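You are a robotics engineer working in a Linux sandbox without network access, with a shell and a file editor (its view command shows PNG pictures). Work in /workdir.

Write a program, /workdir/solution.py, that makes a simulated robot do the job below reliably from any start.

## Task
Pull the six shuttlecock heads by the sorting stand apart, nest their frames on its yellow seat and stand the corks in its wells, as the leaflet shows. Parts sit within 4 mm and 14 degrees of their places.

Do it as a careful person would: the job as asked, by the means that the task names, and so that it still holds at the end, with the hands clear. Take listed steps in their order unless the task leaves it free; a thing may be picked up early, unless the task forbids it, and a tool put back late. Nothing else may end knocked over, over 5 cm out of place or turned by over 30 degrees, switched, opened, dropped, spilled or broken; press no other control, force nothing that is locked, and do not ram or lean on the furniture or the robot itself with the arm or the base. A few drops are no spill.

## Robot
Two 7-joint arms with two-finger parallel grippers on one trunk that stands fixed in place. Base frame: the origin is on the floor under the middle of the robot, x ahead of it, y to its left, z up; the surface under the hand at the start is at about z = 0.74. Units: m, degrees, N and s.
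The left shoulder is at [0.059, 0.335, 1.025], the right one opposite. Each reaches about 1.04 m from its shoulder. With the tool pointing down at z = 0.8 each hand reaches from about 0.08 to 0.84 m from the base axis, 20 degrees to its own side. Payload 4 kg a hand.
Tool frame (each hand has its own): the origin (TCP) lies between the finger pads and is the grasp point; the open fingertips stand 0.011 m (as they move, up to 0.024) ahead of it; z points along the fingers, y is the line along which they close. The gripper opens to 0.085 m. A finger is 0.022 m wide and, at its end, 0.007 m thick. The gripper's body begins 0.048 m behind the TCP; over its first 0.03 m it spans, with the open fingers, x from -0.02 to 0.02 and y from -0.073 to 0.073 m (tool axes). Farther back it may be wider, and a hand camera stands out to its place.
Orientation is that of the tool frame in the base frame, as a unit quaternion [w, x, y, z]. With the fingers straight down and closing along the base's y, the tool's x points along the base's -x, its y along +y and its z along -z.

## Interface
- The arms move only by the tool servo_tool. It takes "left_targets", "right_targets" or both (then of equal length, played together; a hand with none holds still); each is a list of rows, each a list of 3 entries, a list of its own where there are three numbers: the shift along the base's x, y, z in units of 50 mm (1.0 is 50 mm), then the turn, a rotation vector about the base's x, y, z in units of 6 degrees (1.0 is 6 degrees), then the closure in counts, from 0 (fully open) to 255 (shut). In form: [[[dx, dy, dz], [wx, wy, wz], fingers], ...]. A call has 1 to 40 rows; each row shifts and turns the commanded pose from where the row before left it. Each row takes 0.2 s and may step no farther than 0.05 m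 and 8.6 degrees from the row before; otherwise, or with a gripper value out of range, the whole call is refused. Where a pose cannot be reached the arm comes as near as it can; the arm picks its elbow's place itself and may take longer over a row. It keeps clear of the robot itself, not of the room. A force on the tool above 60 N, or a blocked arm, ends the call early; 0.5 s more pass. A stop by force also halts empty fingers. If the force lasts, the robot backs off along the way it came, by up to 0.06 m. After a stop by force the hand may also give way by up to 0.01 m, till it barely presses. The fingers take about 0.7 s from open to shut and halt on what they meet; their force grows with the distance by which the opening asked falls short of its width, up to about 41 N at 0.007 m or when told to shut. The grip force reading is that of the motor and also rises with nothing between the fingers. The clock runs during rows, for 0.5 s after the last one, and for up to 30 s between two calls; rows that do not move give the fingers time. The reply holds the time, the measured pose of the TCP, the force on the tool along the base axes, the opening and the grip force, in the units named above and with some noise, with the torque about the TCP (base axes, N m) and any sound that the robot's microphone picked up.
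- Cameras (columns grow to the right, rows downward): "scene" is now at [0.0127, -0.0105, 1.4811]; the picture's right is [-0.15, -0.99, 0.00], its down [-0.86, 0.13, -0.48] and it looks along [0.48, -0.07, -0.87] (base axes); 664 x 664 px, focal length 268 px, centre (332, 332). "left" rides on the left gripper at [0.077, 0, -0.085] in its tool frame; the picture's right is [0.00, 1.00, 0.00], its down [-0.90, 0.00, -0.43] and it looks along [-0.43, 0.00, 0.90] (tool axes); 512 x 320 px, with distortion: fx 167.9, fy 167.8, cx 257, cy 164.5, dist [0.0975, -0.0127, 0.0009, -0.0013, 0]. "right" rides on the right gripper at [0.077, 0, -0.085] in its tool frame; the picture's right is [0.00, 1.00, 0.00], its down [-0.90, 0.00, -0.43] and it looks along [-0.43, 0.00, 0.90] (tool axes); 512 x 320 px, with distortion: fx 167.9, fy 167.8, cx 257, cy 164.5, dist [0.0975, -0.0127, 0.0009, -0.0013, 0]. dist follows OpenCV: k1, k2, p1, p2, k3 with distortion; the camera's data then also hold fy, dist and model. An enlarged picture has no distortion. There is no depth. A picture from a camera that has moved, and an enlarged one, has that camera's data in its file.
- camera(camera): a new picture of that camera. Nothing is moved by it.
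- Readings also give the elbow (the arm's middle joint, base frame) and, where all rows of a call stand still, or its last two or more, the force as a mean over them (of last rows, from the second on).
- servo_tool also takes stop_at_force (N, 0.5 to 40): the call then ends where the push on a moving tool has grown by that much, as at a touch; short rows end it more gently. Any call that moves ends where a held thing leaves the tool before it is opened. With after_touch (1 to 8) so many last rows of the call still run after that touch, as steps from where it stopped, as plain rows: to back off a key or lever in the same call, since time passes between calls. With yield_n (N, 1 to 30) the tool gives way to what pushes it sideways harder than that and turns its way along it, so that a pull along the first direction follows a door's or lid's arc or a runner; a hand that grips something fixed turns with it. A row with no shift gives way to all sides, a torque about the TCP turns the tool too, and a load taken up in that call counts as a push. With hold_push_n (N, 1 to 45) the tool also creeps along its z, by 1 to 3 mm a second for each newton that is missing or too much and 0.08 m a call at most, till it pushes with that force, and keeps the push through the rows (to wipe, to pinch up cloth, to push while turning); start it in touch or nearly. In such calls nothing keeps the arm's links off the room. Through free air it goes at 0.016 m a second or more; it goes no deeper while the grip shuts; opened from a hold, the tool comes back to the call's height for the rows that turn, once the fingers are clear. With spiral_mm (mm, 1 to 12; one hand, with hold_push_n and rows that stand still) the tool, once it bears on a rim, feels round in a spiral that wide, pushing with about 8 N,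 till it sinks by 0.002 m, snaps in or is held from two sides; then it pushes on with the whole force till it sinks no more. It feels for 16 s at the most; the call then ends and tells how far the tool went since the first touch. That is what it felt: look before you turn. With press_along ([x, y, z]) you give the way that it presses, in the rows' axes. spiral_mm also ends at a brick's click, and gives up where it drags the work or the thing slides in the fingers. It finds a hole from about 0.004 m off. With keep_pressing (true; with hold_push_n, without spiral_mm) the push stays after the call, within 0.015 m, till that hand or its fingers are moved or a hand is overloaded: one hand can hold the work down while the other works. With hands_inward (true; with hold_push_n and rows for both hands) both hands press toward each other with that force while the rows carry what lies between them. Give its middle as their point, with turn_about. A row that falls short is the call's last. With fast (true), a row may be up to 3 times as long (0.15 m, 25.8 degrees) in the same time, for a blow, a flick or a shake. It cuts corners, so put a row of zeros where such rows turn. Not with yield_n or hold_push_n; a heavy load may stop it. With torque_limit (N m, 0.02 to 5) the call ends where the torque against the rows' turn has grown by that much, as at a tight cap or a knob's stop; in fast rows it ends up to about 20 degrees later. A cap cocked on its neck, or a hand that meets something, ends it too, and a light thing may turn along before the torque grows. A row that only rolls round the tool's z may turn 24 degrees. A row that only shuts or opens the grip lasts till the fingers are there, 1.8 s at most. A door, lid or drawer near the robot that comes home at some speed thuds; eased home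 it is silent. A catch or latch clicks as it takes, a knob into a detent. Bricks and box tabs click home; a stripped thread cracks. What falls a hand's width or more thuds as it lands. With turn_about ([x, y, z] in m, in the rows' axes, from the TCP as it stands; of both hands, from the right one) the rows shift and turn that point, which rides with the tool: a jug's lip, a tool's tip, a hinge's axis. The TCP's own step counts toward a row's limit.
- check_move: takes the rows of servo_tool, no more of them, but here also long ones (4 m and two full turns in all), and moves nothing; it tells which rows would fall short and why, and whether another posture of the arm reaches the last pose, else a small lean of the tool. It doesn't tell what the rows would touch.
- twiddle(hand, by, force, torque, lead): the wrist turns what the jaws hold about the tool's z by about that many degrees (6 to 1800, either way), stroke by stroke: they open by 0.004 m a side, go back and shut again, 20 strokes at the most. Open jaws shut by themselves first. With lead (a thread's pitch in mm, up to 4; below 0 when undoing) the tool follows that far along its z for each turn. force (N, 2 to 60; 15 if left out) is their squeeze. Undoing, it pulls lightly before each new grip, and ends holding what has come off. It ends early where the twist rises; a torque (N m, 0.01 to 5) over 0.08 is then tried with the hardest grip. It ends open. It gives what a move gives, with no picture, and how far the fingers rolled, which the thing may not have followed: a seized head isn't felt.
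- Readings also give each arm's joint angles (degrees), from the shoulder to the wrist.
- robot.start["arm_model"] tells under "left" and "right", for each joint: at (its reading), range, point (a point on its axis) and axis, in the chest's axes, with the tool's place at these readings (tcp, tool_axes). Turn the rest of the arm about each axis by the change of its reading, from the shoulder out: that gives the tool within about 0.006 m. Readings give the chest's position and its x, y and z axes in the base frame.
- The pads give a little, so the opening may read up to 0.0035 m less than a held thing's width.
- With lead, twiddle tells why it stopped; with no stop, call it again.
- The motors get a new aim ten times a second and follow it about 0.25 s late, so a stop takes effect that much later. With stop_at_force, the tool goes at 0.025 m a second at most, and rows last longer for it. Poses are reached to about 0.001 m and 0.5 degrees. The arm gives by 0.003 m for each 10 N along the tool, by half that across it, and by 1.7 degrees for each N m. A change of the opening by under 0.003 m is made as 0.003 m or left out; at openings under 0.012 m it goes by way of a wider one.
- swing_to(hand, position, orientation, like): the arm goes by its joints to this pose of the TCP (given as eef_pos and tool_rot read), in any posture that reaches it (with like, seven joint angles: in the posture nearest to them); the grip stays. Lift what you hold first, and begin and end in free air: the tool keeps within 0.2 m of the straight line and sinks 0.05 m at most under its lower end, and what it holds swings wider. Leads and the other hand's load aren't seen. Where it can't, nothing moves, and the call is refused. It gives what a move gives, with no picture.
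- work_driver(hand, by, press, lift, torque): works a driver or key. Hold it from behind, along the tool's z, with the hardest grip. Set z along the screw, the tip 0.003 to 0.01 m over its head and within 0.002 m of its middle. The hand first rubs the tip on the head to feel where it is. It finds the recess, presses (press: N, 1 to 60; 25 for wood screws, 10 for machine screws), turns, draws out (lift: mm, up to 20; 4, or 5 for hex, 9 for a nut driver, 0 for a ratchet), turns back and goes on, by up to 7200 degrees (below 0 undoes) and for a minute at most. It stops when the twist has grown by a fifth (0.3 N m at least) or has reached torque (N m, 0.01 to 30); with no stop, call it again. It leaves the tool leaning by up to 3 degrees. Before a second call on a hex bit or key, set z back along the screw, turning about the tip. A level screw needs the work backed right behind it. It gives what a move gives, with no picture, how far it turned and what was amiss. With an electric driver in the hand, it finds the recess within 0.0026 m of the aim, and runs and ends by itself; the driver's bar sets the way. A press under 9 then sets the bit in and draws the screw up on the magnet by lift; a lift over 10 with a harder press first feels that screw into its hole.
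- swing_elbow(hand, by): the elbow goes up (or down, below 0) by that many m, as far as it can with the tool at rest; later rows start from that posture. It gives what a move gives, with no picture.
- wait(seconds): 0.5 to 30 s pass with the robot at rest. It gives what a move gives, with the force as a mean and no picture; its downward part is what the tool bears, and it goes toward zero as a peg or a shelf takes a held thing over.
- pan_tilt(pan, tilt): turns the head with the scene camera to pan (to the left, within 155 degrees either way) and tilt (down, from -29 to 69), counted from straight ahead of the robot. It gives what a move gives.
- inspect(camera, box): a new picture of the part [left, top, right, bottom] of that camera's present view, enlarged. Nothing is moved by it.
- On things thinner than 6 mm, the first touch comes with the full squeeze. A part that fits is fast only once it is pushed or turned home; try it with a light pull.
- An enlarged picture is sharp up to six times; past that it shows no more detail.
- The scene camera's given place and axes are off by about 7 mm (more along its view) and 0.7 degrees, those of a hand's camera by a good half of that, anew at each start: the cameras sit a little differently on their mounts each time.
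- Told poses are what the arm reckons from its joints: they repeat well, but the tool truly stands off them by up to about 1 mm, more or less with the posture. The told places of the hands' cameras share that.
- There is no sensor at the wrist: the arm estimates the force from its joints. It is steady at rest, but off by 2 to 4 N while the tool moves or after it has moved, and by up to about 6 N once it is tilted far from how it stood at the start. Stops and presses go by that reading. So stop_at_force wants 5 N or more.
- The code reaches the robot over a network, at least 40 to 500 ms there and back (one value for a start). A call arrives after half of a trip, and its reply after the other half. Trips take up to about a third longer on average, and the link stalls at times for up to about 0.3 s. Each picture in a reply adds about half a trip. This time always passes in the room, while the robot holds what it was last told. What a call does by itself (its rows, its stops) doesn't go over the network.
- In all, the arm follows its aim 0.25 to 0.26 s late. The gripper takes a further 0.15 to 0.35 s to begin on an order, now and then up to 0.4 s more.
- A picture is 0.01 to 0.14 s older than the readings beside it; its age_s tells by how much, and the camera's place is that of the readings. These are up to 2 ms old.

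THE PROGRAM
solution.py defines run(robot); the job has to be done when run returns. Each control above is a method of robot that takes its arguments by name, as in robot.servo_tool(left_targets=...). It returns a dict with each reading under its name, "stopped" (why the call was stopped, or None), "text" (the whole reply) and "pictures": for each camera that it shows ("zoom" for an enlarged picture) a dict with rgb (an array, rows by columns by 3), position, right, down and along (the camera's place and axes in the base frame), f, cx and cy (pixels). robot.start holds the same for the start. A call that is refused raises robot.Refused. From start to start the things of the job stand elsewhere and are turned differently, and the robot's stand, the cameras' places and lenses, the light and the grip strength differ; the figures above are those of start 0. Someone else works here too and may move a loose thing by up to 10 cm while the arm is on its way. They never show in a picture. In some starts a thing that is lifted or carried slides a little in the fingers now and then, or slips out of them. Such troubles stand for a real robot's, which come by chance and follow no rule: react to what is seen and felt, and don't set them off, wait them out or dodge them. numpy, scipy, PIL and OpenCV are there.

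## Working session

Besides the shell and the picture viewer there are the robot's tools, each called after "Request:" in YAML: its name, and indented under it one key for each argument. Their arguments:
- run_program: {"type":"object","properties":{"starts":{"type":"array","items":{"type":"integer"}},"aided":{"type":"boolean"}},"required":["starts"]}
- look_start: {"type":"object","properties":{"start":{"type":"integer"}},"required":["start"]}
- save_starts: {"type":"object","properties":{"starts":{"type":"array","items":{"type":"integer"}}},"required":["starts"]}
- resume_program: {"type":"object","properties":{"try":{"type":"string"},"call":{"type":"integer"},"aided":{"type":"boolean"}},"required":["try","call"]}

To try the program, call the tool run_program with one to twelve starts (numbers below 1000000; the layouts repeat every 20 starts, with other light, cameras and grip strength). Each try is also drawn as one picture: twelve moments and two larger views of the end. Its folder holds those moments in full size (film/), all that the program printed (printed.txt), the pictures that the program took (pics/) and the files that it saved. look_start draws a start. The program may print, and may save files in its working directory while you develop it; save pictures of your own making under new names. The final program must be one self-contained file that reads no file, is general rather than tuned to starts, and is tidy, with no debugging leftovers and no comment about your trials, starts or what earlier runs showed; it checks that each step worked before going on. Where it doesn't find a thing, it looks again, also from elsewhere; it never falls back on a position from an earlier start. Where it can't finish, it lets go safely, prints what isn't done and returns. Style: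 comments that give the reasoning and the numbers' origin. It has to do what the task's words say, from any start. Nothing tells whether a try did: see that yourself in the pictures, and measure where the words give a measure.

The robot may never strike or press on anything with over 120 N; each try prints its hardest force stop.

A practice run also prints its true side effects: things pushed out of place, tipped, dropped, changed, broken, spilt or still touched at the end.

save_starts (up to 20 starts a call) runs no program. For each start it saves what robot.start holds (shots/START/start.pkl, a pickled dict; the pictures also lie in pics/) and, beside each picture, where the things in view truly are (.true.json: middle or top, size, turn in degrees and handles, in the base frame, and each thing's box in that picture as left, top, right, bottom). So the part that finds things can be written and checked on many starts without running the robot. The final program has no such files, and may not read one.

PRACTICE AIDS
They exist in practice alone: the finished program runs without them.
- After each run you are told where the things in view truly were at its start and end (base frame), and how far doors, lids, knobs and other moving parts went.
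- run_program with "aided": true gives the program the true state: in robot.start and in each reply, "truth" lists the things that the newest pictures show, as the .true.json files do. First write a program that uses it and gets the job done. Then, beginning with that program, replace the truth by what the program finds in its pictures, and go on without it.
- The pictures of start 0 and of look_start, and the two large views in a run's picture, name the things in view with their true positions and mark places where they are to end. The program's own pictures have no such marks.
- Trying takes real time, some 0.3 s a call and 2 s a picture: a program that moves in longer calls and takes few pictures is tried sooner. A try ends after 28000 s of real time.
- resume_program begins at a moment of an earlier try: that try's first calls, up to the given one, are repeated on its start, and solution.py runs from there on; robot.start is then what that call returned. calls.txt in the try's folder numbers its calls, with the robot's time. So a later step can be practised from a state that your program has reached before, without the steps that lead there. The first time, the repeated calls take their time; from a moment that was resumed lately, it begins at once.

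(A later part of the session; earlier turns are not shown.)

```bash
cd /workdir/dev && wc -l src/*.py && cat build.sh && cat src/a_geometry.py
```

```text
  180 src/a_geometry.py
  381 src/b_vision.py
  314 src/c_robot.py
  792 src/d_job.py
 1667 total
#!/bin/bash
cd /workdir/dev
cat src/a_geometry.py src/b_vision.py src/c_robot.py src/d_job.py > final.py
if [ "$1" = final ]; then cp final.py ../solution.py; else cat final.py debug.py $1 > ../solution.py; fi
python -m pyflakes final.py 2>/dev/null; python -c "import ast;ast.parse(open('../solution.py').read())"; wc -l final.py
"""Pulls six shuttlecock heads apart and sorts their parts on the stand, in the leaflet's order.

1. Each head: one hand lifts it by the cork, the other pulls the frame off. Both parts are
   stood upright on free table.
2. The frames are nested, stem down, on the yellow seat.
3. The corks are stood, dome down, in the wells: back row first, then front row.

The next step is always chosen from a fresh look at the table, so a part that was moved or has
slipped is simply found again. Things are located by fitting their outlines to the pictures.
Units are metres and degrees, except where a comment says mm.
"""
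import functools
import itertools

import cv2
import numpy as np
from scipy.optimize import least_squares
from scipy.spatial.transform import Rotation

MM = 0.001
X, Y, UP = np.eye(3)
TABLE = 0.74                          # height of the work surface, from the task
COUNT = 6
SIDE = {"left": 1, "right": -1}       # sign of y on each hand's own side
OTHER = {"left": "right", "right": "left"}


class Setback(Exception):
    """A step did not work out; the hands are to be freed and the table looked at again."""


# --------------------------------------------------------------------------------- geometry

def unit(v):
    v = np.asarray(v, float)
    return v / np.maximum(np.linalg.norm(v, axis=-1, keepdims=True), 1e-12)


def dot(a, b):
    return np.einsum("...i,...i->...", a, b)


def wrap(angle):
    return (angle + 180) % 360 - 180


def angle_between(a, b):
    return np.degrees(np.arccos(np.clip(dot(unit(a), unit(b)), -1, 1)))


def bearing(v):
    return np.degrees(np.arctan2(v[1], v[0]))


def turned(vector):
    """Rotation matrix of a rotation vector in degrees (or one for each of many)."""
    return Rotation.from_rotvec(np.radians(vector)).as_matrix()


def shortest_turn(a, b):
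    """Rotation vector, in degrees, that takes direction a to direction b."""
    return unit(np.cross(a, b)) * angle_between(a, b)


def pointing_down(yaw, lean=0.0):
    """Tool axes with the fingers down; a positive lean raises the camera's side."""
    return turned(yaw * UP) @ np.diag([-1.0, 1, -1]) @ turned(lean * Y)


def lattice(radius, step, first=X, second=Y):
    """Offsets on a square lattice within a disc."""
    ticks = step * np.arange(-(radius // step), radius // step + 1)
    return np.array([a * first + b * second for a in ticks for b in ticks
                     if np.hypot(a, b) <= radius])


class Pose:
    """Axes R (as columns) and origin p."""

    def __init__(self, R, p):
        self.R, self.p = np.asarray(R, float), np.asarray(p, float)

    @property
    def axis(self):
        return self.R[:, 2]

    def __matmul__(self, other):
        return other.at(self.R @ other.R, self.R @ other.p + self.p)

    def at(self, R, p):
        return Pose(R, p)

    def inverse(self):
        return Pose(self.R.T, -self.R.T @ self.p)

    def shifted(self, by):
        return self.at(self.R, self.p + by)

    def raised_to(self, z):
        return self.shifted(max(z - self.p[2], 0) * UP)

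    def points(self, local):
        return np.asarray(local) @ self.R.T + self.p


# ------------------------------------------------------------------------------------ shapes
# Sizes in mm, measured on close-ups from the hand cameras. A part's origin is its foot (the tip
# of the dome or of the stem), and its z runs from there along its axis.

CORK_RADIUS, CORK_HEIGHT, DOME_CENTRE = 13.1, 23.0, 11.8
BAND_MIDDLE, BAND_WIDTH, TOP_RADIUS, HOLE_RADIUS = 20.3, 4.4, 11.2, 6.0
RING_RADIUS, RING_MIDDLE, RING_HEIGHT, RING_WALL = 19.05, 38.0, 4.0, 1.2
RIB_FROM, RIB_TO, RIB_WIDTH = (11.7, 6.0), (18.1, 36.0), 1.3       # ends as (radius, height)
DISC_RADIUS, DISC_MIDDLE, DISC_HEIGHT = 12.3, 6.6, 1.4
FRAME_FOOT_IN_HEAD = 18.0

# The stand's origin is the middle of the seat on the plate's top; its labels face -x.
PLATE_HEIGHT, PLATE = 8.0, (-55.7, 55.7, -190.0, 45.2)             # x from, to; y from, to
LABELS = ((-48.7, -37.3, -25.2, 25.2), (-54.5, -44.4, -140.6, -90.1))
SEAT_RADIUS, SEAT_HEIGHT = 16.8, 7.6
WELL_OUTSIDE, WELL_INSIDE, WELL_HEIGHT = 17.5, 13.9, 12.0
WELLS = [(x, y) for x in (24.0, -24.0) for y in (-67.2, -115.2, -163.2)]      # back row first
FIRST_FRAME_FOOT, NEST_PITCH = 3.0, 10.0

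# Profiles as (radius, height), for resting heights and for keeping clear of the parts.
CORK_PROFILE = [(CORK_RADIUS * np.sin(a), max(DOME_CENTRE - CORK_RADIUS * np.cos(a), 0))
                for a in np.radians(range(0, 91, 15))]
CORK_PROFILE += [(13.1, 15), (13.1, 19), (13.1, 23), (9, 23), (4, 23)]
FRAME_PROFILE = [(5.5, 0)] + [(12.3 + 0.23 * (h - 5), h) for h in range(5, 37, 4)]
FRAME_PROFILE += [(19.5, 36), (19.5, 40)]
PROFILE = {"cork": CORK_PROFILE, "frame": FRAME_PROFILE,
           "head": CORK_PROFILE + [(r, h + FRAME_FOOT_IN_HEAD) for r, h in FRAME_PROFILE]}
SKIN = {kind: MM * np.array([(r * np.cos(a), r * np.sin(a), h) for r, h in profile
                             for a in np.radians(range(0, 360, 12))])
        for kind, profile in PROFILE.items()}

# Tilts from upright in which the parts can rest on a level surface.
RESTS = {"head": (82, 180), "cork": (0, 38, 62, 79, 90, 180), "frame": (0, 76, 180)}


class Thing(Pose):
    """A head, cork, frame or the stand, with the share of its outline that was seen."""

    def __init__(self, kind, R, p, match=0.0):
        super().__init__(R, p)
        self.kind, self.match = kind, match

    def at(self, R, p):
        return Thing(self.kind, R, p, self.match)

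    @property
    def tilt(self):
        return angle_between(self.axis, UP)

    @property
    def rest(self):
        return min(RESTS[self.kind], key=lambda tilt: abs(tilt - self.tilt))

    @property
    def middle(self):
        return self.p + self.axis * (SKIN[self.kind][-1, 2] / 2 if self.kind in SKIN else 0)

    @property
    def skin(self):
        return self.points(SKIN[self.kind])

    def overlaps(self, other):
        """Whether the two could not both be there: no part is thinner than 20 mm near its middle."""
        return np.linalg.norm(self.middle - other.middle) < 0.02

    def drop_to(self, spot):
        """The shift that puts the middle above this spot and the lowest point at its height."""
        return spot - np.append(self.middle[:2], self.skin[:, 2].min())


def resting(kind, tilt, heading, spot):
    part = Thing(kind, turned(heading * UP) @ turned(tilt * Y), np.zeros(3))
    return part.shifted(part.drop_to(spot))
```

```bash
cd /workdir/dev && cat src/b_vision.py
```

```text
# ---------------------------------------------------------------------------------- outlines

WHITE, BLUE, TAN, YELLOW, DARK = range(5)


def circle(radius, height, n, centre=(0, 0)):
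    """Points, the stretch of line that each stands for, and outward directions."""
    a = 2 * np.pi * (np.arange(n) + 0.5) / n
    out = np.stack([np.cos(a), np.sin(a), 0 * a], 1)
    return out * radius + [*centre, height], np.cross(UP, out) * 2 * np.pi * radius / n, out


def lines(a, b, n):
    """Points on the lines from a to b, and the stretch of line that each stands for."""
    t = ((np.arange(n) + 0.5) / n)[:, None]
    along = (b - a)[..., None, :]
    return a[..., None, :] + t * along, along / n + 0 * t


def corners(box):
    x0, x1, y0, y1 = box
    return np.array([[x0, y0, 0], [x1, y0, 0], [x1, y1, 0], [x0, y1, 0]])


class Outline:
    """The edges that a thing shows to an eye, for many poses of it at once.

    Each edge point has a `normal` across the line of sight, which leads out of a patch of its
    `colour`; the `length` in mm of visible edge that it stands for; and the `depth` to which
    that colour reaches inward. The shapes are drawn in their own axes in mm, n points a circle.
    """

    def __init__(self, kind, R, p, eye, n):
        self.eye, self.n, self.pieces = np.einsum("nji,nj->ni", R, eye - p)[:, None] / MM, n, []
        if kind == "stand":
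            self.draw_stand()
        if kind in ("cork", "head"):
            self.draw_cork(bare=kind == "cork")
        if kind in ("frame", "head"):
            self.draw_frame(bare=kind == "frame")
        if kind == "stack":
            self.draw_stack()
        points, normal, length, colour, depth = (np.concatenate(x, 1) for x in zip(*self.pieces))
        seen, to_base = length.max(0) > 0.05, R.transpose(0, 2, 1)
        self.points = MM * points[:, seen] @ to_base + p[:, None]
        self.normal = normal[:, seen] @ to_base
        self.length, self.colour, self.depth = length[:, seen], colour[0, seen], MM * depth[:, seen]

    def add(self, points, normal, length, colour, depth=9.0):
        zero = np.zeros(length.shape, int)
        self.pieces.append((points + 0 * normal, normal, length, colour + zero, depth + zero))

    def facing(self, points, direction):
        return dot(unit(self.eye - points), direction)

    def across(self, points, stretch):
        normal = np.cross(stretch, unit(points - self.eye))
        return unit(normal), np.linalg.norm(normal, axis=-1)

    def edge(self, points, stretch, out, colour, weight, depth=9.0):
        normal, length = self.across(points, stretch)
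        self.add(points, normal * np.sign(dot(normal, out))[..., None], length * weight,
                 colour, depth)

    def strip(self, points, stretch, section, colour, weight):
        """Both edges of a thin bar whose cross-section is spanned by the given vectors."""
        normal, length = self.across(points, stretch)
        half = sum(np.abs(dot(normal, side)) for side in section) / 2
        for way in (normal, -normal):
            self.add(points + half[..., None] * way, way, length * weight, colour, half)

    def draw_cork(self, bare):
        n, centre = self.n, DOME_CENTRE * UP
        view = unit(self.eye - centre)
        sideways = unit(np.cross(UP, view) + 1e-9 * X)
        # Lines of sight graze the dome, and the wall above it, a little on the eye's side.
        a = np.pi * (np.arange(n // 2)[:, None] + 0.5) / (n // 2)
        k = CORK_RADIUS / np.linalg.norm(self.eye - centre, axis=-1, keepdims=True)
        normal = (np.cos(a) * sideways - np.sin(a) * np.cross(view, sideways)) * np.sqrt(1 - k * k)
        normal = normal + k * view
        points = centre + CORK_RADIUS * normal
        on_dome = (points[..., 2] > 0.3) & (normal[..., 2] < 0)
        self.add(points, normal, on_dome * np.pi * CORK_RADIUS / (n // 2), WHITE)
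        k = np.minimum(CORK_RADIUS / np.linalg.norm(self.eye[..., :2], axis=-1, keepdims=True), 1)
        for way in (sideways, -sideways):
            out = way * np.sqrt(1 - k * k) + k * np.cross(sideways, UP)
            wall = CORK_RADIUS * out[:, 0]
            self.edge(*lines(wall + centre, wall + (BAND_MIDDLE - BAND_WIDTH / 2) * UP, n // 12),
                      out, WHITE, k[..., 0] < 1)
        points, stretch, out = circle(CORK_RADIUS, BAND_MIDDLE, n)
        self.strip(points, stretch, [BAND_WIDTH * UP], BLUE, self.facing(points, out) > 0.05)
        # Under a frame the top shows only from well above, and too pale to be tan.
        points, stretch, out = circle(CORK_RADIUS, CORK_HEIGHT, n)
        top = self.facing(points, UP) > (0.15 if bare else 0.6)
        self.edge(points, stretch, out, WHITE, top & (self.facing(points, out) < 0), depth=1.0)
        self.edge(*circle(HOLE_RADIUS, CORK_HEIGHT, n // 2), DARK, top[:, ::2])
        self.edge(*circle(TOP_RADIUS, CORK_HEIGHT, n), TAN, top & bare)

    def draw_frame(self, bare):
        foot = (0 if bare else FRAME_FOOT_IN_HEAD) * UP

        def in_sight(points):
            """Not in front of or behind the head's own cork, where white meets white."""
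            miss = np.linalg.norm(np.cross(13 * UP - points, unit(points - self.eye)), axis=-1)
            return bare | (miss > CORK_RADIUS + 2)

        points, stretch, out = circle(RING_RADIUS, RING_MIDDLE + foot[2], self.n)
        self.strip(points, stretch, [RING_HEIGHT * UP, RING_WALL * out], WHITE, in_sight(points))
        if self.n > 24:
            # The eight ribs are for the fine fit only; their lower third lies in a milky skirt.
            out = circle(1, 0, 8)[2]
            ribs = lines(*(out * r + h * UP + foot for r, h in (RIB_FROM, RIB_TO)), 9)
            points, stretch = (x[:, 3:].reshape(-1, 3) for x in ribs)
            self.strip(points, stretch, [RIB_WIDTH * self.across(points, stretch)[0]], WHITE,
                       0.6 * in_sight(points))
        if bare:
            points, stretch, out = circle(DISC_RADIUS, DISC_MIDDLE, self.n * 3 // 4)
            normal, length = self.across(points, stretch)
            normal = normal * np.sign(dot(normal, out))[..., None]
            self.add(points + normal * np.abs(normal[..., 2:]) * DISC_HEIGHT / 2, normal, length,
                     WHITE)

    def draw_stack(self):
        """Of the top frame in a stack, only the far side of the ring stands out from the others."""
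        points, stretch, out = circle(RING_RADIUS, RING_MIDDLE, self.n)
        self.strip(points, stretch, [RING_HEIGHT * UP, RING_WALL * out], WHITE,
                   self.facing(points, out) < -0.15)

    def draw_stand(self):
        """Far edges stand against what lies behind them; faint ones get less weight."""
        n = self.n
        for height, way in ((SEAT_HEIGHT, -1), (0, 1)):
            points, stretch, out = circle(SEAT_RADIUS, height, n)
            self.edge(points, stretch, out, YELLOW, way * self.facing(points, out) > 0)
        for well in WELLS:
            points, stretch, out = circle(WELL_OUTSIDE, WELL_HEIGHT, n // 2, well)
            self.edge(points, stretch, -out, BLUE, 0.5 * (self.facing(points, out) < -0.02))
            points, stretch, out = circle(WELL_INSIDE, WELL_HEIGHT, n // 2, well)
            self.edge(points, stretch, out, DARK, 0.5 * (self.facing(points, out) < -0.15))
        for box in (PLATE, *LABELS):
            sides = lines(corners(box), np.roll(corners(box), -1, 0), n // 3)
            points, stretch = (x.reshape(-1, 3) for x in sides)
            out = unit(np.cross(stretch, UP))
            if box is PLATE:
                self.edge(points, stretch, out, BLUE, 0.4 * (self.facing(points, out) < 0))
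            else:
                self.edge(points, stretch, out, WHITE, 1, depth=0.8)    # margin round the print


# ---------------------------------------------------------------------------------- pictures

def camera_pose(shot):
    axes = np.stack([shot["right"], shot["down"], shot["along"]], 1)
    return Pose(Rotation.from_matrix(axes).as_matrix(), shot["position"])


class Picture:
    """A picture without distortion, and the fitting of things to it."""

    def __init__(self, shot, correction):
        self.rgb, self.f = shot["rgb"], shot["f"]
        self.camera = camera_pose(shot) @ correction
        self.centre = np.array([shot["cx"], shot["cy"]]) - 0.5      # pixel middles are whole
        self.blurred = {}
        self.jaws = None        # the line along which fingers close on the part that is sought

    def project(self, points):
        q = (points - self.camera.p) @ self.camera.R
        return self.f * q[..., :2] / np.maximum(q[..., 2:], MM) + self.centre

    def at_height(self, pixel, z):
        ray = self.camera.R @ np.append((pixel - self.centre) / self.f, 1)
        return self.camera.p + ray * (z - self.camera.p[2]) / ray[2]

    def shows(self, points):
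        pixels = self.project(points)
        return np.all((pixels >= 0) & (pixels <= np.array(self.rgb.shape[1::-1]) - 1), axis=-1)

    def pixel_size(self, point):
        return (point - self.camera.p) @ self.camera.axis / self.f

    def layers(self, blur):
        """How much of each colour there is, paired with the brightness to measure that by."""
        level = round(2 * np.log2(max(blur, 0.7)))
        if level not in self.blurred:
            r, g, b = cv2.split(cv2.GaussianBlur(np.float32(self.rgb), (0, 0), 2 ** (level / 2)))
            light = (r + g + b) / 3
            # White is weighed so that the green table counts as none, whether lit or in shadow.
            amounts = {WHITE: np.maximum(0.8 * np.minimum(r, b)
                                         - 2.4 * np.maximum(g - (r + b) / 2, 0), 0),
                       BLUE: 1.5 * (b - np.maximum(r, (r + g) / 2)),
                       TAN: 2.5 * np.maximum(r - b, -10), YELLOW: (r + g) / 2 - b, DARK: -light}
            self.blurred[level] = {c: cv2.merge([x, light + 10]) for c, x in amounts.items()}
        return self.blurred[level]

    def step(self, inner, outer, colour, blur):
        """Fall of each point's colour from the inner to the outer place, per unit of light."""
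        values = np.empty((2, inner[..., 0].size // len(colour), len(colour), 2), np.float32)
        for side, points in zip(values, (inner, outer)):
            pixels = np.float32(self.project(points)).reshape(side.shape)
            for c in np.unique(colour):
                side[:, colour == c] = cv2.remap(
                    self.layers(blur)[c], np.ascontiguousarray(pixels[:, colour == c]), None,
                    cv2.INTER_LINEAR, borderMode=cv2.BORDER_REPLICATE)
        fall = (values[0, ..., 0] - values[1, ..., 0]) / values[..., 1].sum(0)
        return fall.reshape(inner.shape[:-1])

    def outline(self, things, n):
        R, p = np.array([t.R for t in things]), np.array([t.p for t in things])
        edges = Outline(things[0].kind, R, p, self.camera.p, n)
        if self.jaws is not None and things[0].kind == "cork":
            # The pads shade a cork's flanks, and their own pale faces would pass for those.
            edges.length *= (edges.colour != WHITE) | (abs(edges.normal @ self.jaws) < 0.7)
        return edges

    def evidence(self, things, shifts, gap, n):
        """Millimetres of edge found for each shift of each thing, and the millimetres sought."""
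        edges = self.outline(things, n)
        pixel = self.pixel_size(np.mean([t.p for t in things], axis=0))
        gap = max(gap, 1.2 * pixel)
        inner = edges.points - edges.normal * np.minimum(edges.depth, gap)[..., None]
        outer = edges.points + edges.normal * gap
        batches = np.array_split(shifts[:, None, None], len(shifts) * len(things) // 8000 + 1)
        fall = np.concatenate([self.step(inner + by, outer + by, edges.colour, 0.6 * gap / pixel)
                               for by in batches])
        # A fall of 0.12 is well above grain and shadows; a stronger one proves no more.
        return (np.tanh(fall / 0.12) * edges.length).sum(-1), edges.length.sum(-1)

    def best_of(self, things, shifts, gap, n=16):
        """The shifted thing with the highest score, and that score.

        Each mm of outline costs 0.35, so a head beats its own cork only if the frame is there.
        """
        found, sought = self.evidence(things, shifts, gap, n)
        score = found - 0.35 * sought
        i, j = np.unravel_index(np.argmax(score), score.shape)
        best = things[j].shifted(shifts[i])
        best.match = found[i, j] / sought[j]
        return best, score[i, j]

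    def rate(self, thing):
        return self.best_of([thing], np.zeros((1, 3)), 0.8 * MM, 48)

    def edge_offsets(self, thing, span):
        """For each edge point, how far along its normal the picture has the edge, and a weight."""
        edges = self.outline([thing], 48)
        points, normal, depth = edges.points[0], edges.normal[0], edges.depth[0]
        pixel = self.pixel_size(thing.p)
        gap, s = max(span / 5, 1.2 * pixel), np.linspace(-span, span, 21)[:, None]
        fall = self.step(points + normal * (s - gap)[..., None],
                         points + normal * (s + gap)[..., None], edges.colour, 0.5 * gap / pixel)
        i = np.argmax((fall * np.exp(-0.5 * (s / span) ** 2))[1:-1], 0) + 1
        a, b, c = (fall[i + k, np.arange(len(i))] for k in (-1, 0, 1))
        peak = np.clip(0.5 * (a - c) / np.minimum(a - 2 * b + c, -1e-6), -1, 1)
        # A bar that is thinner than the gap looks about as wide as the gap.
        widening = 0.9 * np.maximum(gap - depth, 0) * (depth < 0.79 * MM)
        weight = edges.length[0] * np.tanh(np.maximum(b - 0.03, 0) / 0.12) * self.shows(points)
        return points, normal, s[i, 0] + peak * span / 10 - widening, weight

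    def refine(self, thing, misfit=None):
        """Draws the outline onto the nearest edges; returns the thing and its score.

        misfit(thing) tells, in standard deviations, how a pose breaks what is known besides.
        """
        def nudged(t, by):
            return t.at(Rotation.from_rotvec(by[3:]).as_matrix() @ t.R, t.p + by[:3])

        for turn, span in enumerate(MM * np.array([3, 2.5, 2, 1.5, 1.2, 0.8, 0.6])):
            if turn in (0, 2) and thing.kind in ("frame", "head"):
                spins = [thing.at(thing.R @ turned(a * UP), thing.p) for a in range(0, 45, 3)]
                thing = self.best_of(spins, np.zeros((1, 3)), 1.5 * MM, 32)[0]
            span = max(span, 2 * self.pixel_size(thing.p))
            points, normal, offset, weight = self.edge_offsets(thing, span)
            slope = np.hstack([normal, np.cross(points - thing.p, normal)])
            stiffness, pull = np.diag([0.01 ** -2] * 3 + [0.3 ** -2] * 3), np.zeros(6)  # damping
            if misfit:
                now = misfit(thing)
                change = np.array([misfit(nudged(thing, e)) - now for e in 1e-5 * np.eye(6)]) / 1e-5
                stiffness, pull = stiffness + change @ change.T, -change @ now
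            move = np.zeros(6)
            for scale in span * np.array([2, 1, 1, 1]) / 3:     # edges farther off fade out
                w = weight / (1 + ((offset - slope @ move) / scale) ** 2) ** 2 / (2 * scale) ** 2
                move = np.linalg.solve(stiffness + (slope.T * w) @ slope,
                                       pull + (slope.T * w) @ offset)
            thing = nudged(thing, move)
        return self.rate(thing)

    def find_part(self, spots, slack=1, expected=()):
        """The part that best fits at rest on one of these spots, and its score."""
        centre = spots.mean(0)

        def guess(kind, tilt, headings, spots, gap, n):
            things = [resting(kind, tilt, heading, centre)
                      for heading in (headings if tilt % 180 else [0])]
            return self.best_of(things, (spots - centre) * [1, 1, 0], gap, n)

        def fit(part):
            """Thin bars slip through the first, coarse search, so a finer one follows."""
            part, _ = guess(part.kind, part.rest, bearing(part.axis) + np.arange(-12, 13, 4),
                            part.middle + lattice(0.0046, 0.0015), 1.5 * MM, 24)
            return self.refine(part, at_rest(part.rest, centre[2], slack))

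        guesses = sorted((guess(kind, tilt, range(0, 360, 15), spots, 2 * MM, 16)
                          for kind in RESTS for tilt in RESTS[kind]), key=lambda guess: -guess[1])
        fits = [fit(part) for part, _ in guesses[:5]] + [fit(part) for part in expected]
        best = max(fits, key=lambda fit: fit[1])[0]
        if best.kind != "head" and 60 < best.tilt < 100:        # it may be one end of a head
            foot = best.p - (best.kind == "frame") * FRAME_FOOT_IN_HEAD * MM * best.axis
            head = Thing("head", best.R, foot)
            fits += [fit(head), self.refine(head, at_rest(head.rest, centre[2], slack))]
        return max(fits, key=lambda fit: fit[1])

    def confirms(self, part):
        """Whether this cork in its well, or this top frame of a stack, shows as it should stand."""
        if part.kind == "frame":
            # A ring that is there shows over 0.6 of its edges; the one under it mimics 0.3.
            shifts = np.vstack([lattice(0.0016, 0.0005) + z * MM * UP for z in range(-3, 3)])
            rim, _ = self.best_of([Thing("stack", part.R, part.p)], shifts, 0.8 * MM, 48)
            return rim.match > 0.45
        guess, _ = self.best_of([part], lattice(0.0045, 0.001), MM, 24)
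        found, _ = self.refine(guess, near(part, [3, 3, 0.3], 10))
        # The task allows 4 mm and 14 degrees; the rest is left for the error of the fit.
        return (found.match > 0.5 and found.tilt < 9
                and np.linalg.norm(found.middle - part.middle) < 3 * MM)

    def find_stand(self):
        """Tries the stand in every heading on each yellow patch."""
        r, g, b = cv2.split(cv2.GaussianBlur(np.float32(self.rgb), (0, 0), 1))
        yellow = (g - b > 0.35 * r) & (r > g) & (g > 0.6 * r) & (r > 60)
        _, _, boxes, centres = cv2.connectedComponentsWithStats(np.uint8(yellow))
        guesses = []
        for box, centre in zip(boxes[1:], centres[1:]):
            seat = self.at_height(centre, TABLE + (PLATE_HEIGHT + SEAT_HEIGHT) * MM)
            area = box[cv2.CC_STAT_AREA] * (self.pixel_size(seat) / MM) ** 2
            if 0.3 < area / (np.pi * SEAT_RADIUS ** 2) < 2.5:
                things = [Thing("stand", turned(a * UP), seat - SEAT_HEIGHT * MM * UP)
                          for a in range(0, 360, 2)]
                guesses.append(self.best_of(things, lattice(4.1 * MM, 2 * MM), 2.5 * MM, 24))
        if not guesses:
            return None
        # The cameras are mounted to within a degree, so the plate must look that level.
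        stand, _ = self.refine(max(guesses, key=lambda guess: guess[1])[0],
                               lambda thing: thing.axis[:2] / np.radians(1))
        return stand if stand.match > 0.4 else None


class Stereo(Picture):
    """Pictures from different sides, used as one; together they also tell a part's height."""

    def __init__(self, pictures):
        self.pictures = pictures

    def pixel_size(self, point):
        return max(picture.pixel_size(point) for picture in self.pictures)

    def evidence(self, *arguments):
        return map(sum, zip(*(picture.evidence(*arguments) for picture in self.pictures)))

    def edge_offsets(self, *arguments):
        each = (picture.edge_offsets(*arguments) for picture in self.pictures)
        return map(np.concatenate, zip(*each))


def at_rest(tilt, height, slack=1):
    """Misfit of a part that should rest in this tilt on a surface at this height."""
    def misfit(part):
        if tilt % 180:                  # a cork's dome can come to rest at almost any tilt
            lean = [(part.tilt - tilt) / (6 if part.kind == "cork" else 1.5)]
        else:
            lean = part.axis[:2] / np.radians(1.5)
        return np.append(lean, (part.skin[:, 2].min() - height) / (0.4 * MM)) / slack
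    return misfit


def near(expected, mm, degrees):
    """Misfit of a thing that should be within so many mm (x, y, z) and degrees of this one."""
    def misfit(thing):
        return np.append((thing.middle - expected.middle) / MM / mm,
                         (thing.axis - expected.axis) / np.radians(degrees))
    return misfit
```

```bash
cd /workdir/dev && cat src/c_robot.py
```

```text
# ------------------------------------------------------------------------------------- robot

SHOULDER = {hand: np.array([0.059, side * 0.335, 1.025]) for hand, side in SIDE.items()}
UPPER_ARM, FOREARM, WRIST_TO_TCP = 0.421, 0.314, 0.310      # from robot.start["arm_model"]
HOME_JOINTS = [-21, 17, 0, 95, 0, 68, 0]                    # elbow up, over the home position
FULL_OPENING = 0.085
LEANS = (-48, 60)     # beyond these the camera, or the box opposite it, nears the table


def fingertip(width):
    """How far the tips stand ahead of the TCP: 11 mm when open, and they swing on 57 mm links."""
    return 0.011 + 0.057 * (np.sqrt(1 - (width / 0.114 - 0.094) ** 2) - 0.759)


def hand_skin(width, opening):
    """Points on a hand whose fingers move between this width and this opening."""
    inner, outer, tip = width / 2 / MM, opening / 2 / MM, fingertip(width) / MM
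    # Boxes in mm as x from, to; y from, to (mirrored); z from, to; spacing of the points.
    # They are measured on pictures of the hand; all but the fingers have 2 to 5 mm to spare.
    boxes = [(-11, 11, inner, outer + 7, tip - 7, tip, 4),
             (-11, 11, inner, outer + 13, -20, tip - 7, 6),
             (-22, 22, inner, outer + 37, -48, -20, 10),
             (-24, 24, 0, 75, -96, -48, 14), (-42, 42, 0, 42, -134, -96, 14),
             (-58, -24, 0, 24, -125, -80, 12), (42, 106, 0, 20, -134, -80, 12),
             (-60, 88, 0, 60, -320, -134, 30)]
    points = []
    for *limits, spacing in boxes:
        ticks = [np.linspace(a, b, int((b - a) / spacing) + 2)
                 for a, b in zip(limits[::2], limits[1::2])]
        grid = np.stack(np.meshgrid(*ticks), -1).reshape(-1, 3)
        points.append(grid[np.any((grid == limits[::2]) | (grid == limits[1::2]), axis=1)])
    points = np.vstack(points) * MM
    return np.vstack([points, points * [1, -1, 1]])


def attitude(tool):
    """The tool's lean, as a rotation vector from straight down, and its yaw before that lean."""
    lean = shortest_turn(-UP, tool.axis)
    return lean, bearing(-turned(-lean) @ tool.R[:, 0])


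def shoulder_to_wrist(hand, tool):
    return tool.p - WRIST_TO_TCP * tool.axis - SHOULDER[hand]


def posture(hand, tool):
    """The arm's stretch and its wrist's three angles (swing, bend, twist) with the elbow up.

    All three are zero where the tool continues the forearm, with the camera on top. The tool
    may have many origins at once.
    """
    span = shoulder_to_wrist(hand, tool)
    stretch, along = np.linalg.norm(span, axis=-1, keepdims=True), unit(span)
    foot = np.clip((UPPER_ARM ** 2 - FOREARM ** 2 + stretch ** 2) / (2 * stretch), 0, UPPER_ARM)
    elbow = foot * along + np.sqrt(UPPER_ARM ** 2 - foot ** 2) * unit(UP - along * along[..., 2:])
    forearm, elbow_axis = unit(span - elbow), unit(np.cross(UP, along))
    hinge = unit(np.cross(forearm, tool.axis))
    swing = bearing([dot(hinge, elbow_axis), dot(np.cross(elbow_axis, hinge), forearm)])
    twist = bearing([-hinge @ tool.R[:, 1], hinge @ tool.R[:, 0]])
    return stretch[..., 0], swing, angle_between(forearm, tool.axis), twist


def strain(hand, tool):
    """How near a pose is to the arm's limits: under 1 is easy, infinite is out of bounds.

    The bounds are the elbow's and the wrist's ranges less a margin. A wrist that is nearly
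    straight or swung far round may flip over, and then runs into its stops. An arm that points
    far across the body has its elbow at the head's mast.
    """
    stretch, swing, bend, twist = posture(hand, tool)
    across = -SIDE[hand] * bearing(shoulder_to_wrist(hand, tool).T)
    within = ((0.28 < stretch) & (stretch < 0.71) & (abs(swing) < 70) & (20 < bend) & (bend < 112)
              & (across < 72))
    shares = (stretch - 0.5) / 0.18, swing / 55, (bend - 68) / 40, twist / 160, across / 65
    return np.where(within, sum(share ** 4 for share in shares), np.inf)


class Rig:
    """The robot's arms and cameras, in terms of poses and pictures."""

    def __init__(self, robot):
        self.robot, self.reading = robot, robot.start
        self.opening = dict.fromkeys(SIDE, FULL_OPENING)
        self.lens = dict(robot.start["pictures"])
        self.mount = {hand: self.pose(hand).inverse() @ camera_pose(self.lens[hand])
                      for hand in SIDE}
        self.correction = dict.fromkeys(self.lens, Pose(np.eye(3), np.zeros(3)))

    def pose(self, hand):
        w, x, y, z = self.reading[hand + "_tool_rot"]
        return Pose(Rotation.from_quat([x, y, z, w]).as_matrix(), self.reading[hand + "_eef_pos"])

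    def width(self, hand):
        return self.reading[hand + "_gripper_width"]

    def turn_head(self, pan, tilt):
        self.reading = self.robot.pan_tilt(pan=pan, tilt=tilt)
        self.lens["scene"] = self.robot.camera(camera="scene")["pictures"]["scene"]
        return Picture(self.lens["scene"], self.correction["scene"])

    def box_around(self, camera, points):
        """The part of a camera's view that holds these points."""
        lens = self.lens[camera]
        place = self.pose(camera) @ self.mount[camera] if camera in SIDE else camera_pose(lens)
        q = (place @ self.correction[camera]).inverse().points(points)
        xy = q[:, :2] / np.maximum(q[:, 2:], 0.02)
        r2, (k1, k2) = np.minimum(dot(xy, xy), 3)[:, None], lens.get("dist", (0, 0))[:2]
        pixels = lens["f"] * xy * (1 + k1 * r2 + k2 * r2 * r2) + [lens["cx"], lens["cy"]]
        size = np.array(lens["rgb"].shape[1::-1])
        low = np.clip(pixels.min(0), 0, size - 20)
        return [int(v) for v in (*low, *np.clip(pixels.max(0), low + 20, size))]

    def look(self, camera, centre, radius):
        """An enlarged picture of the ball with this centre and radius."""
        return self.look_over(camera, centre + radius * np.vstack([np.eye(3), -np.eye(3)]))

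    def look_over(self, camera, points):
        reply = self.robot.inspect(camera=camera, box=self.box_around(camera, points))
        return Picture(reply["pictures"]["zoom"], self.correction[camera])

    def sweep(self, hand, start, goal, step=0.04, turn=8.0):
        """Poses on the straight way from start to goal, turning the way the last joint can."""
        (lean, yaw), (goal_lean, goal_yaw) = attitude(start), attitude(goal)
        wound = posture(hand, start)[3]
        joint = self.reading[hand + "_joint angles"][6] * -SIDE[hand]
        if abs(wound) > 130 and wound * joint < 0:      # past half a turn: the joint tells
            wound -= 360 * np.sign(wound)
        by = wrap(goal_yaw - yaw)
        wound += by - wrap(bearing(shoulder_to_wrist(hand, goal))
                           - bearing(shoulder_to_wrist(hand, start)))
        wound += wrap(posture(hand, goal)[3] - wound)
        if abs(wound) > 185 and abs(by) + np.linalg.norm(goal.p - start.p) / 0.005 > 20:
            by -= 360 * np.sign(wound)
        n = int(max(np.linalg.norm(goal.p - start.p) / step,
                    (abs(by) + np.linalg.norm(goal_lean - lean)) / turn)) + 1
        return [Pose(turned(lean + t * (goal_lean - lean)) @ pointing_down(yaw + t * by),
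                     start.p + t * (goal.p - start.p)) for t in np.arange(1, n + 1) / n]

    def through(self, hand, route, **pace):
        """Poses along a route, with a pause at each corner so that it is not cut."""
        poses, here = [], self.pose(hand)
        for goal in route:
            poses += poses[-1:] + self.sweep(hand, here, goal, **pace)
            here = goal
        return poses

    def rows(self, hand, poses):
        # Counting from the measured pose each time takes out what the arm fell short by.
        fingers = 255 * (1 - self.opening[hand] / FULL_OPENING)
        return [[((b.p - a.p) / 0.05).tolist(),
                 (np.degrees(Rotation.from_matrix(b.R @ a.R.T).as_rotvec()) / 6).tolist(), fingers]
                for a, b in zip([self.pose(hand)] + poses, poses)]

    def can_follow(self, hand, route):
        rows = self.rows(hand, self.through(hand, route, step=0.1, turn=20))
        return "fall short" not in self.robot.check_move(**{hand + "_targets": rows})["text"]

    def play(self, hand, poses, **options):
        """Runs through the poses; returns why it was stopped, or None."""
        rows = self.rows(hand, poses)
        for first in range(0, len(rows), 40):
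            self.reading = self.robot.servo_tool(**{hand + "_targets": rows[first:first + 40]},
                                                 **options)
            if self.reading["stopped"]:
                return self.reading["stopped"]
        return None

    def move(self, hand, route, **pace):
        """Follows a route through free air and makes sure of having arrived."""
        for legs in (route, route[-1:]):
            stopped = self.play(hand, self.through(hand, legs, **pace))
            if stopped:
                raise Setback(f"the {hand} hand was stopped: {stopped}")
            error = route[-1].inverse() @ self.pose(hand)
            if np.linalg.norm(error.p) < 4 * MM and np.trace(error.R) > 2.997:      # 3 degrees
                return
        raise Setback(f"the {hand} hand fell short of its pose")

    def feel(self, hand, goal, way, force, slow=0.01):
        """Comes to the goal along `way`, the last `slow` metres at 10 mm/s; True if it touched.

        The force is only estimated from the joints, so a stop counts as a touch only if a
        second attempt gets no farther.
        """
        stops = []
        while len(stops) < 2 or (stops[-1] - stops[-2]) @ way > 1.5 * MM:
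            lined_up = goal.shifted(-way * min(slow, (goal.p - self.pose(hand).p) @ way))
            poses = self.sweep(hand, self.pose(hand), lined_up, step=0.005)
            poses += self.sweep(hand, lined_up, goal, step=0.002)
            stopped = self.play(hand, poses, stop_at_force=force)
            if not stopped:
                return False
            if "left the tool" in stopped:
                raise Setback(f"the {hand} hand lost its part")
            stops.append(self.pose(hand).p)
        return True

    def untangle(self, hand, home):
        """Swings an arm whose shoulder or wrist is flipped over into its usual posture at home."""
        if np.abs(np.subtract(self.reading[hand + "_joint angles"], HOME_JOINTS)).max() > 100:
            x, y, z, w = Rotation.from_matrix(home.R).as_quat()
            self.reading = self.robot.swing_to(hand=hand, position=home.p.tolist(),
                                               orientation=[w, x, y, z], like=HOME_JOINTS)

    def set_fingers(self, hand, opening):
        self.opening[hand] = opening
        self.play(hand, [self.pose(hand)] * 2)


# ------------------------------------------------------------------------------------- table

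def disc(radius):
    size = 2 * int(round(radius / Table.CELL)) + 1
    return cv2.getStructuringElement(cv2.MORPH_ELLIPSE, (size, size))


def grown(mask, radius):
    return cv2.dilate(np.uint8(mask), disc(radius)) > 0


def opened(mask, radius):
    """What is left of a mask without the parts that a disc of this radius does not fit into."""
    return cv2.morphologyEx(np.uint8(mask), cv2.MORPH_OPEN, disc(radius)) > 0


def distance_within(mask):
    return cv2.distanceTransform(np.uint8(np.pad(mask, 1)), cv2.DIST_L2, 5)[1:-1, 1:-1] * Table.CELL


class Table:
    """A map of the table from the scene camera: what is free, and how high the rest stands."""

    CELL = 0.002
    LEVEL = TABLE + 0.013       # mapped at the height of a lying part's axis
    CELLS = np.stack(np.meshgrid(np.arange(0.1, 1.0, CELL), np.arange(-0.75, 0.75, CELL), LEVEL,
                                 indexing="ij"), -1)[:, :, 0]
    CLUTTER = 0.08              # taken for anything unknown; the cones are the tallest, 0.07
    LEAFLET_SLOPE, LEAFLET_HEIGHT = np.tan(np.radians(63)), 0.28        # it leans back by 30 degrees

    def __init__(self, picture, stand):
        self.picture, self.stand = picture, stand
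        rgb = cv2.remap(cv2.GaussianBlur(np.float32(picture.rgb), (0, 0), 0.7),
                        np.float32(picture.project(self.CELLS)), None, cv2.INTER_LINEAR)
        light = rgb.mean(-1) + 10
        greenness = (rgb[..., 1] - rgb[..., ::2].max(-1)) / light
        self.green = greenness > 0.5 * np.median(greenness[greenness > 0.08])
        _, labels, boxes, _ = cv2.connectedComponentsWithStats(np.uint8(opened(self.green, 0.01)))
        self.top = self.hull(np.argwhere(labels == 1 + np.argmax(boxes[1:, cv2.CC_STAT_AREA])))
        plate = stand.points(MM * corners(PLATE))
        self.plate = self.hull(self.index(plate))
        self.ledges = grown(self.plate, 0.012)      # where a part may rest on or against the stand
        rims = stand.points(MM * np.vstack([circle(WELL_OUTSIDE, WELL_HEIGHT, 12, well)[0]
                                            for well in WELLS]))
        self.busy = self.top & ~self.green & ~self.shadow(
            np.vstack([plate, plate - PLATE_HEIGHT * MM * UP, rims]))
        pale = (np.ptp(rgb, axis=-1) < 0.22 * light) & (light > 0.8 * np.median(light[self.green]))
        # No part is as much as 50 mm across and solid.
        bulky = grown(opened(~self.green & ~self.plate, 0.025), 0.006)
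        # Leaflets are pale, and so tall that they hide the table far behind the stand.
        _, labels = cv2.connectedComponents(np.uint8(self.busy & bulky))
        tall = np.isin(labels, labels[self.CELLS[..., 0] > stand.p[0] + 0.25]) & (labels > 0)
        self.paper = opened(tall & pale, 0.006)
        self.pale = self.busy & ~bulky & pale & (distance_within(self.top) > 0.006)
        self.fixed = self.free = None

    def index(self, points):
        cells = np.rint((points[..., :2] - self.CELLS[0, 0, :2]) / self.CELL).astype(int)
        return np.clip(cells, 0, np.array(self.CELLS.shape[:2]) - 1)

    def value(self, layer, points):
        cells = self.index(points)
        return layer[cells[..., 0], cells[..., 1]]

    def hull(self, cells):
        mask = np.zeros(self.CELLS.shape[:2], np.uint8)
        return cv2.fillConvexPoly(mask, cv2.convexHull(np.int32(cells[:, ::-1])), 1) > 0

    def shadow(self, points):
        """The cells that these points hide from the camera, with 4 mm for blur."""
        eye = self.picture.camera.p
        cast = eye + (points - eye) * (self.LEVEL - eye[2]) / (points[:, 2:] - eye[2])
        return grown(self.hull(self.index(cast)), 0.004)

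    def explain(self, part):
        hidden = self.shadow(part.skin)
        self.busy &= ~hidden
        self.pale &= ~hidden

    def settle(self):
        """Takes all that is still unexplained for an obstacle."""
        clutter = grown(opened(self.busy, 0.004), 0.005)
        behind = np.cumsum(np.maximum.accumulate(self.paper, axis=0), axis=0) * self.CELL
        ramp = np.minimum(behind * self.LEAFLET_SLOPE, self.LEAFLET_HEIGHT)
        # A leaflet that stands askew also leans sideways, by up to 40 mm at its top.
        ramp = cv2.dilate(np.float32(ramp), np.ones((3, 21), np.uint8))
        local = self.stand.inverse().points(self.CELLS)[..., :2] / MM
        stand = grown(self.plate, 0.002) * PLATE_HEIGHT
        for centre, radius, height in [((0, 0), SEAT_RADIUS, SEAT_HEIGHT),
                                       *((well, WELL_OUTSIDE, WELL_HEIGHT) for well in WELLS)]:
            stand[np.linalg.norm(local - centre, axis=-1) < radius + 2] = PLATE_HEIGHT + height
        unseen = ~self.picture.shows(self.CELLS)
        clutter &= ~grown(behind > 0, 0.012)
        self.fixed = TABLE + np.maximum.reduce([ramp, (clutter | unseen) * self.CLUTTER, stand * MM])
        self.free = self.top & (self.fixed == TABLE)

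    def heights(self, parts):
        """Height of everything in each cell, with 3 mm to spare around these parts."""
        tops = np.zeros(self.fixed.shape, np.float32)
        for part in parts:
            np.maximum.at(tops, tuple(self.index(part.skin).T), part.skin[:, 2])
        return np.maximum(self.fixed, cv2.dilate(tops, disc(0.004)))
```

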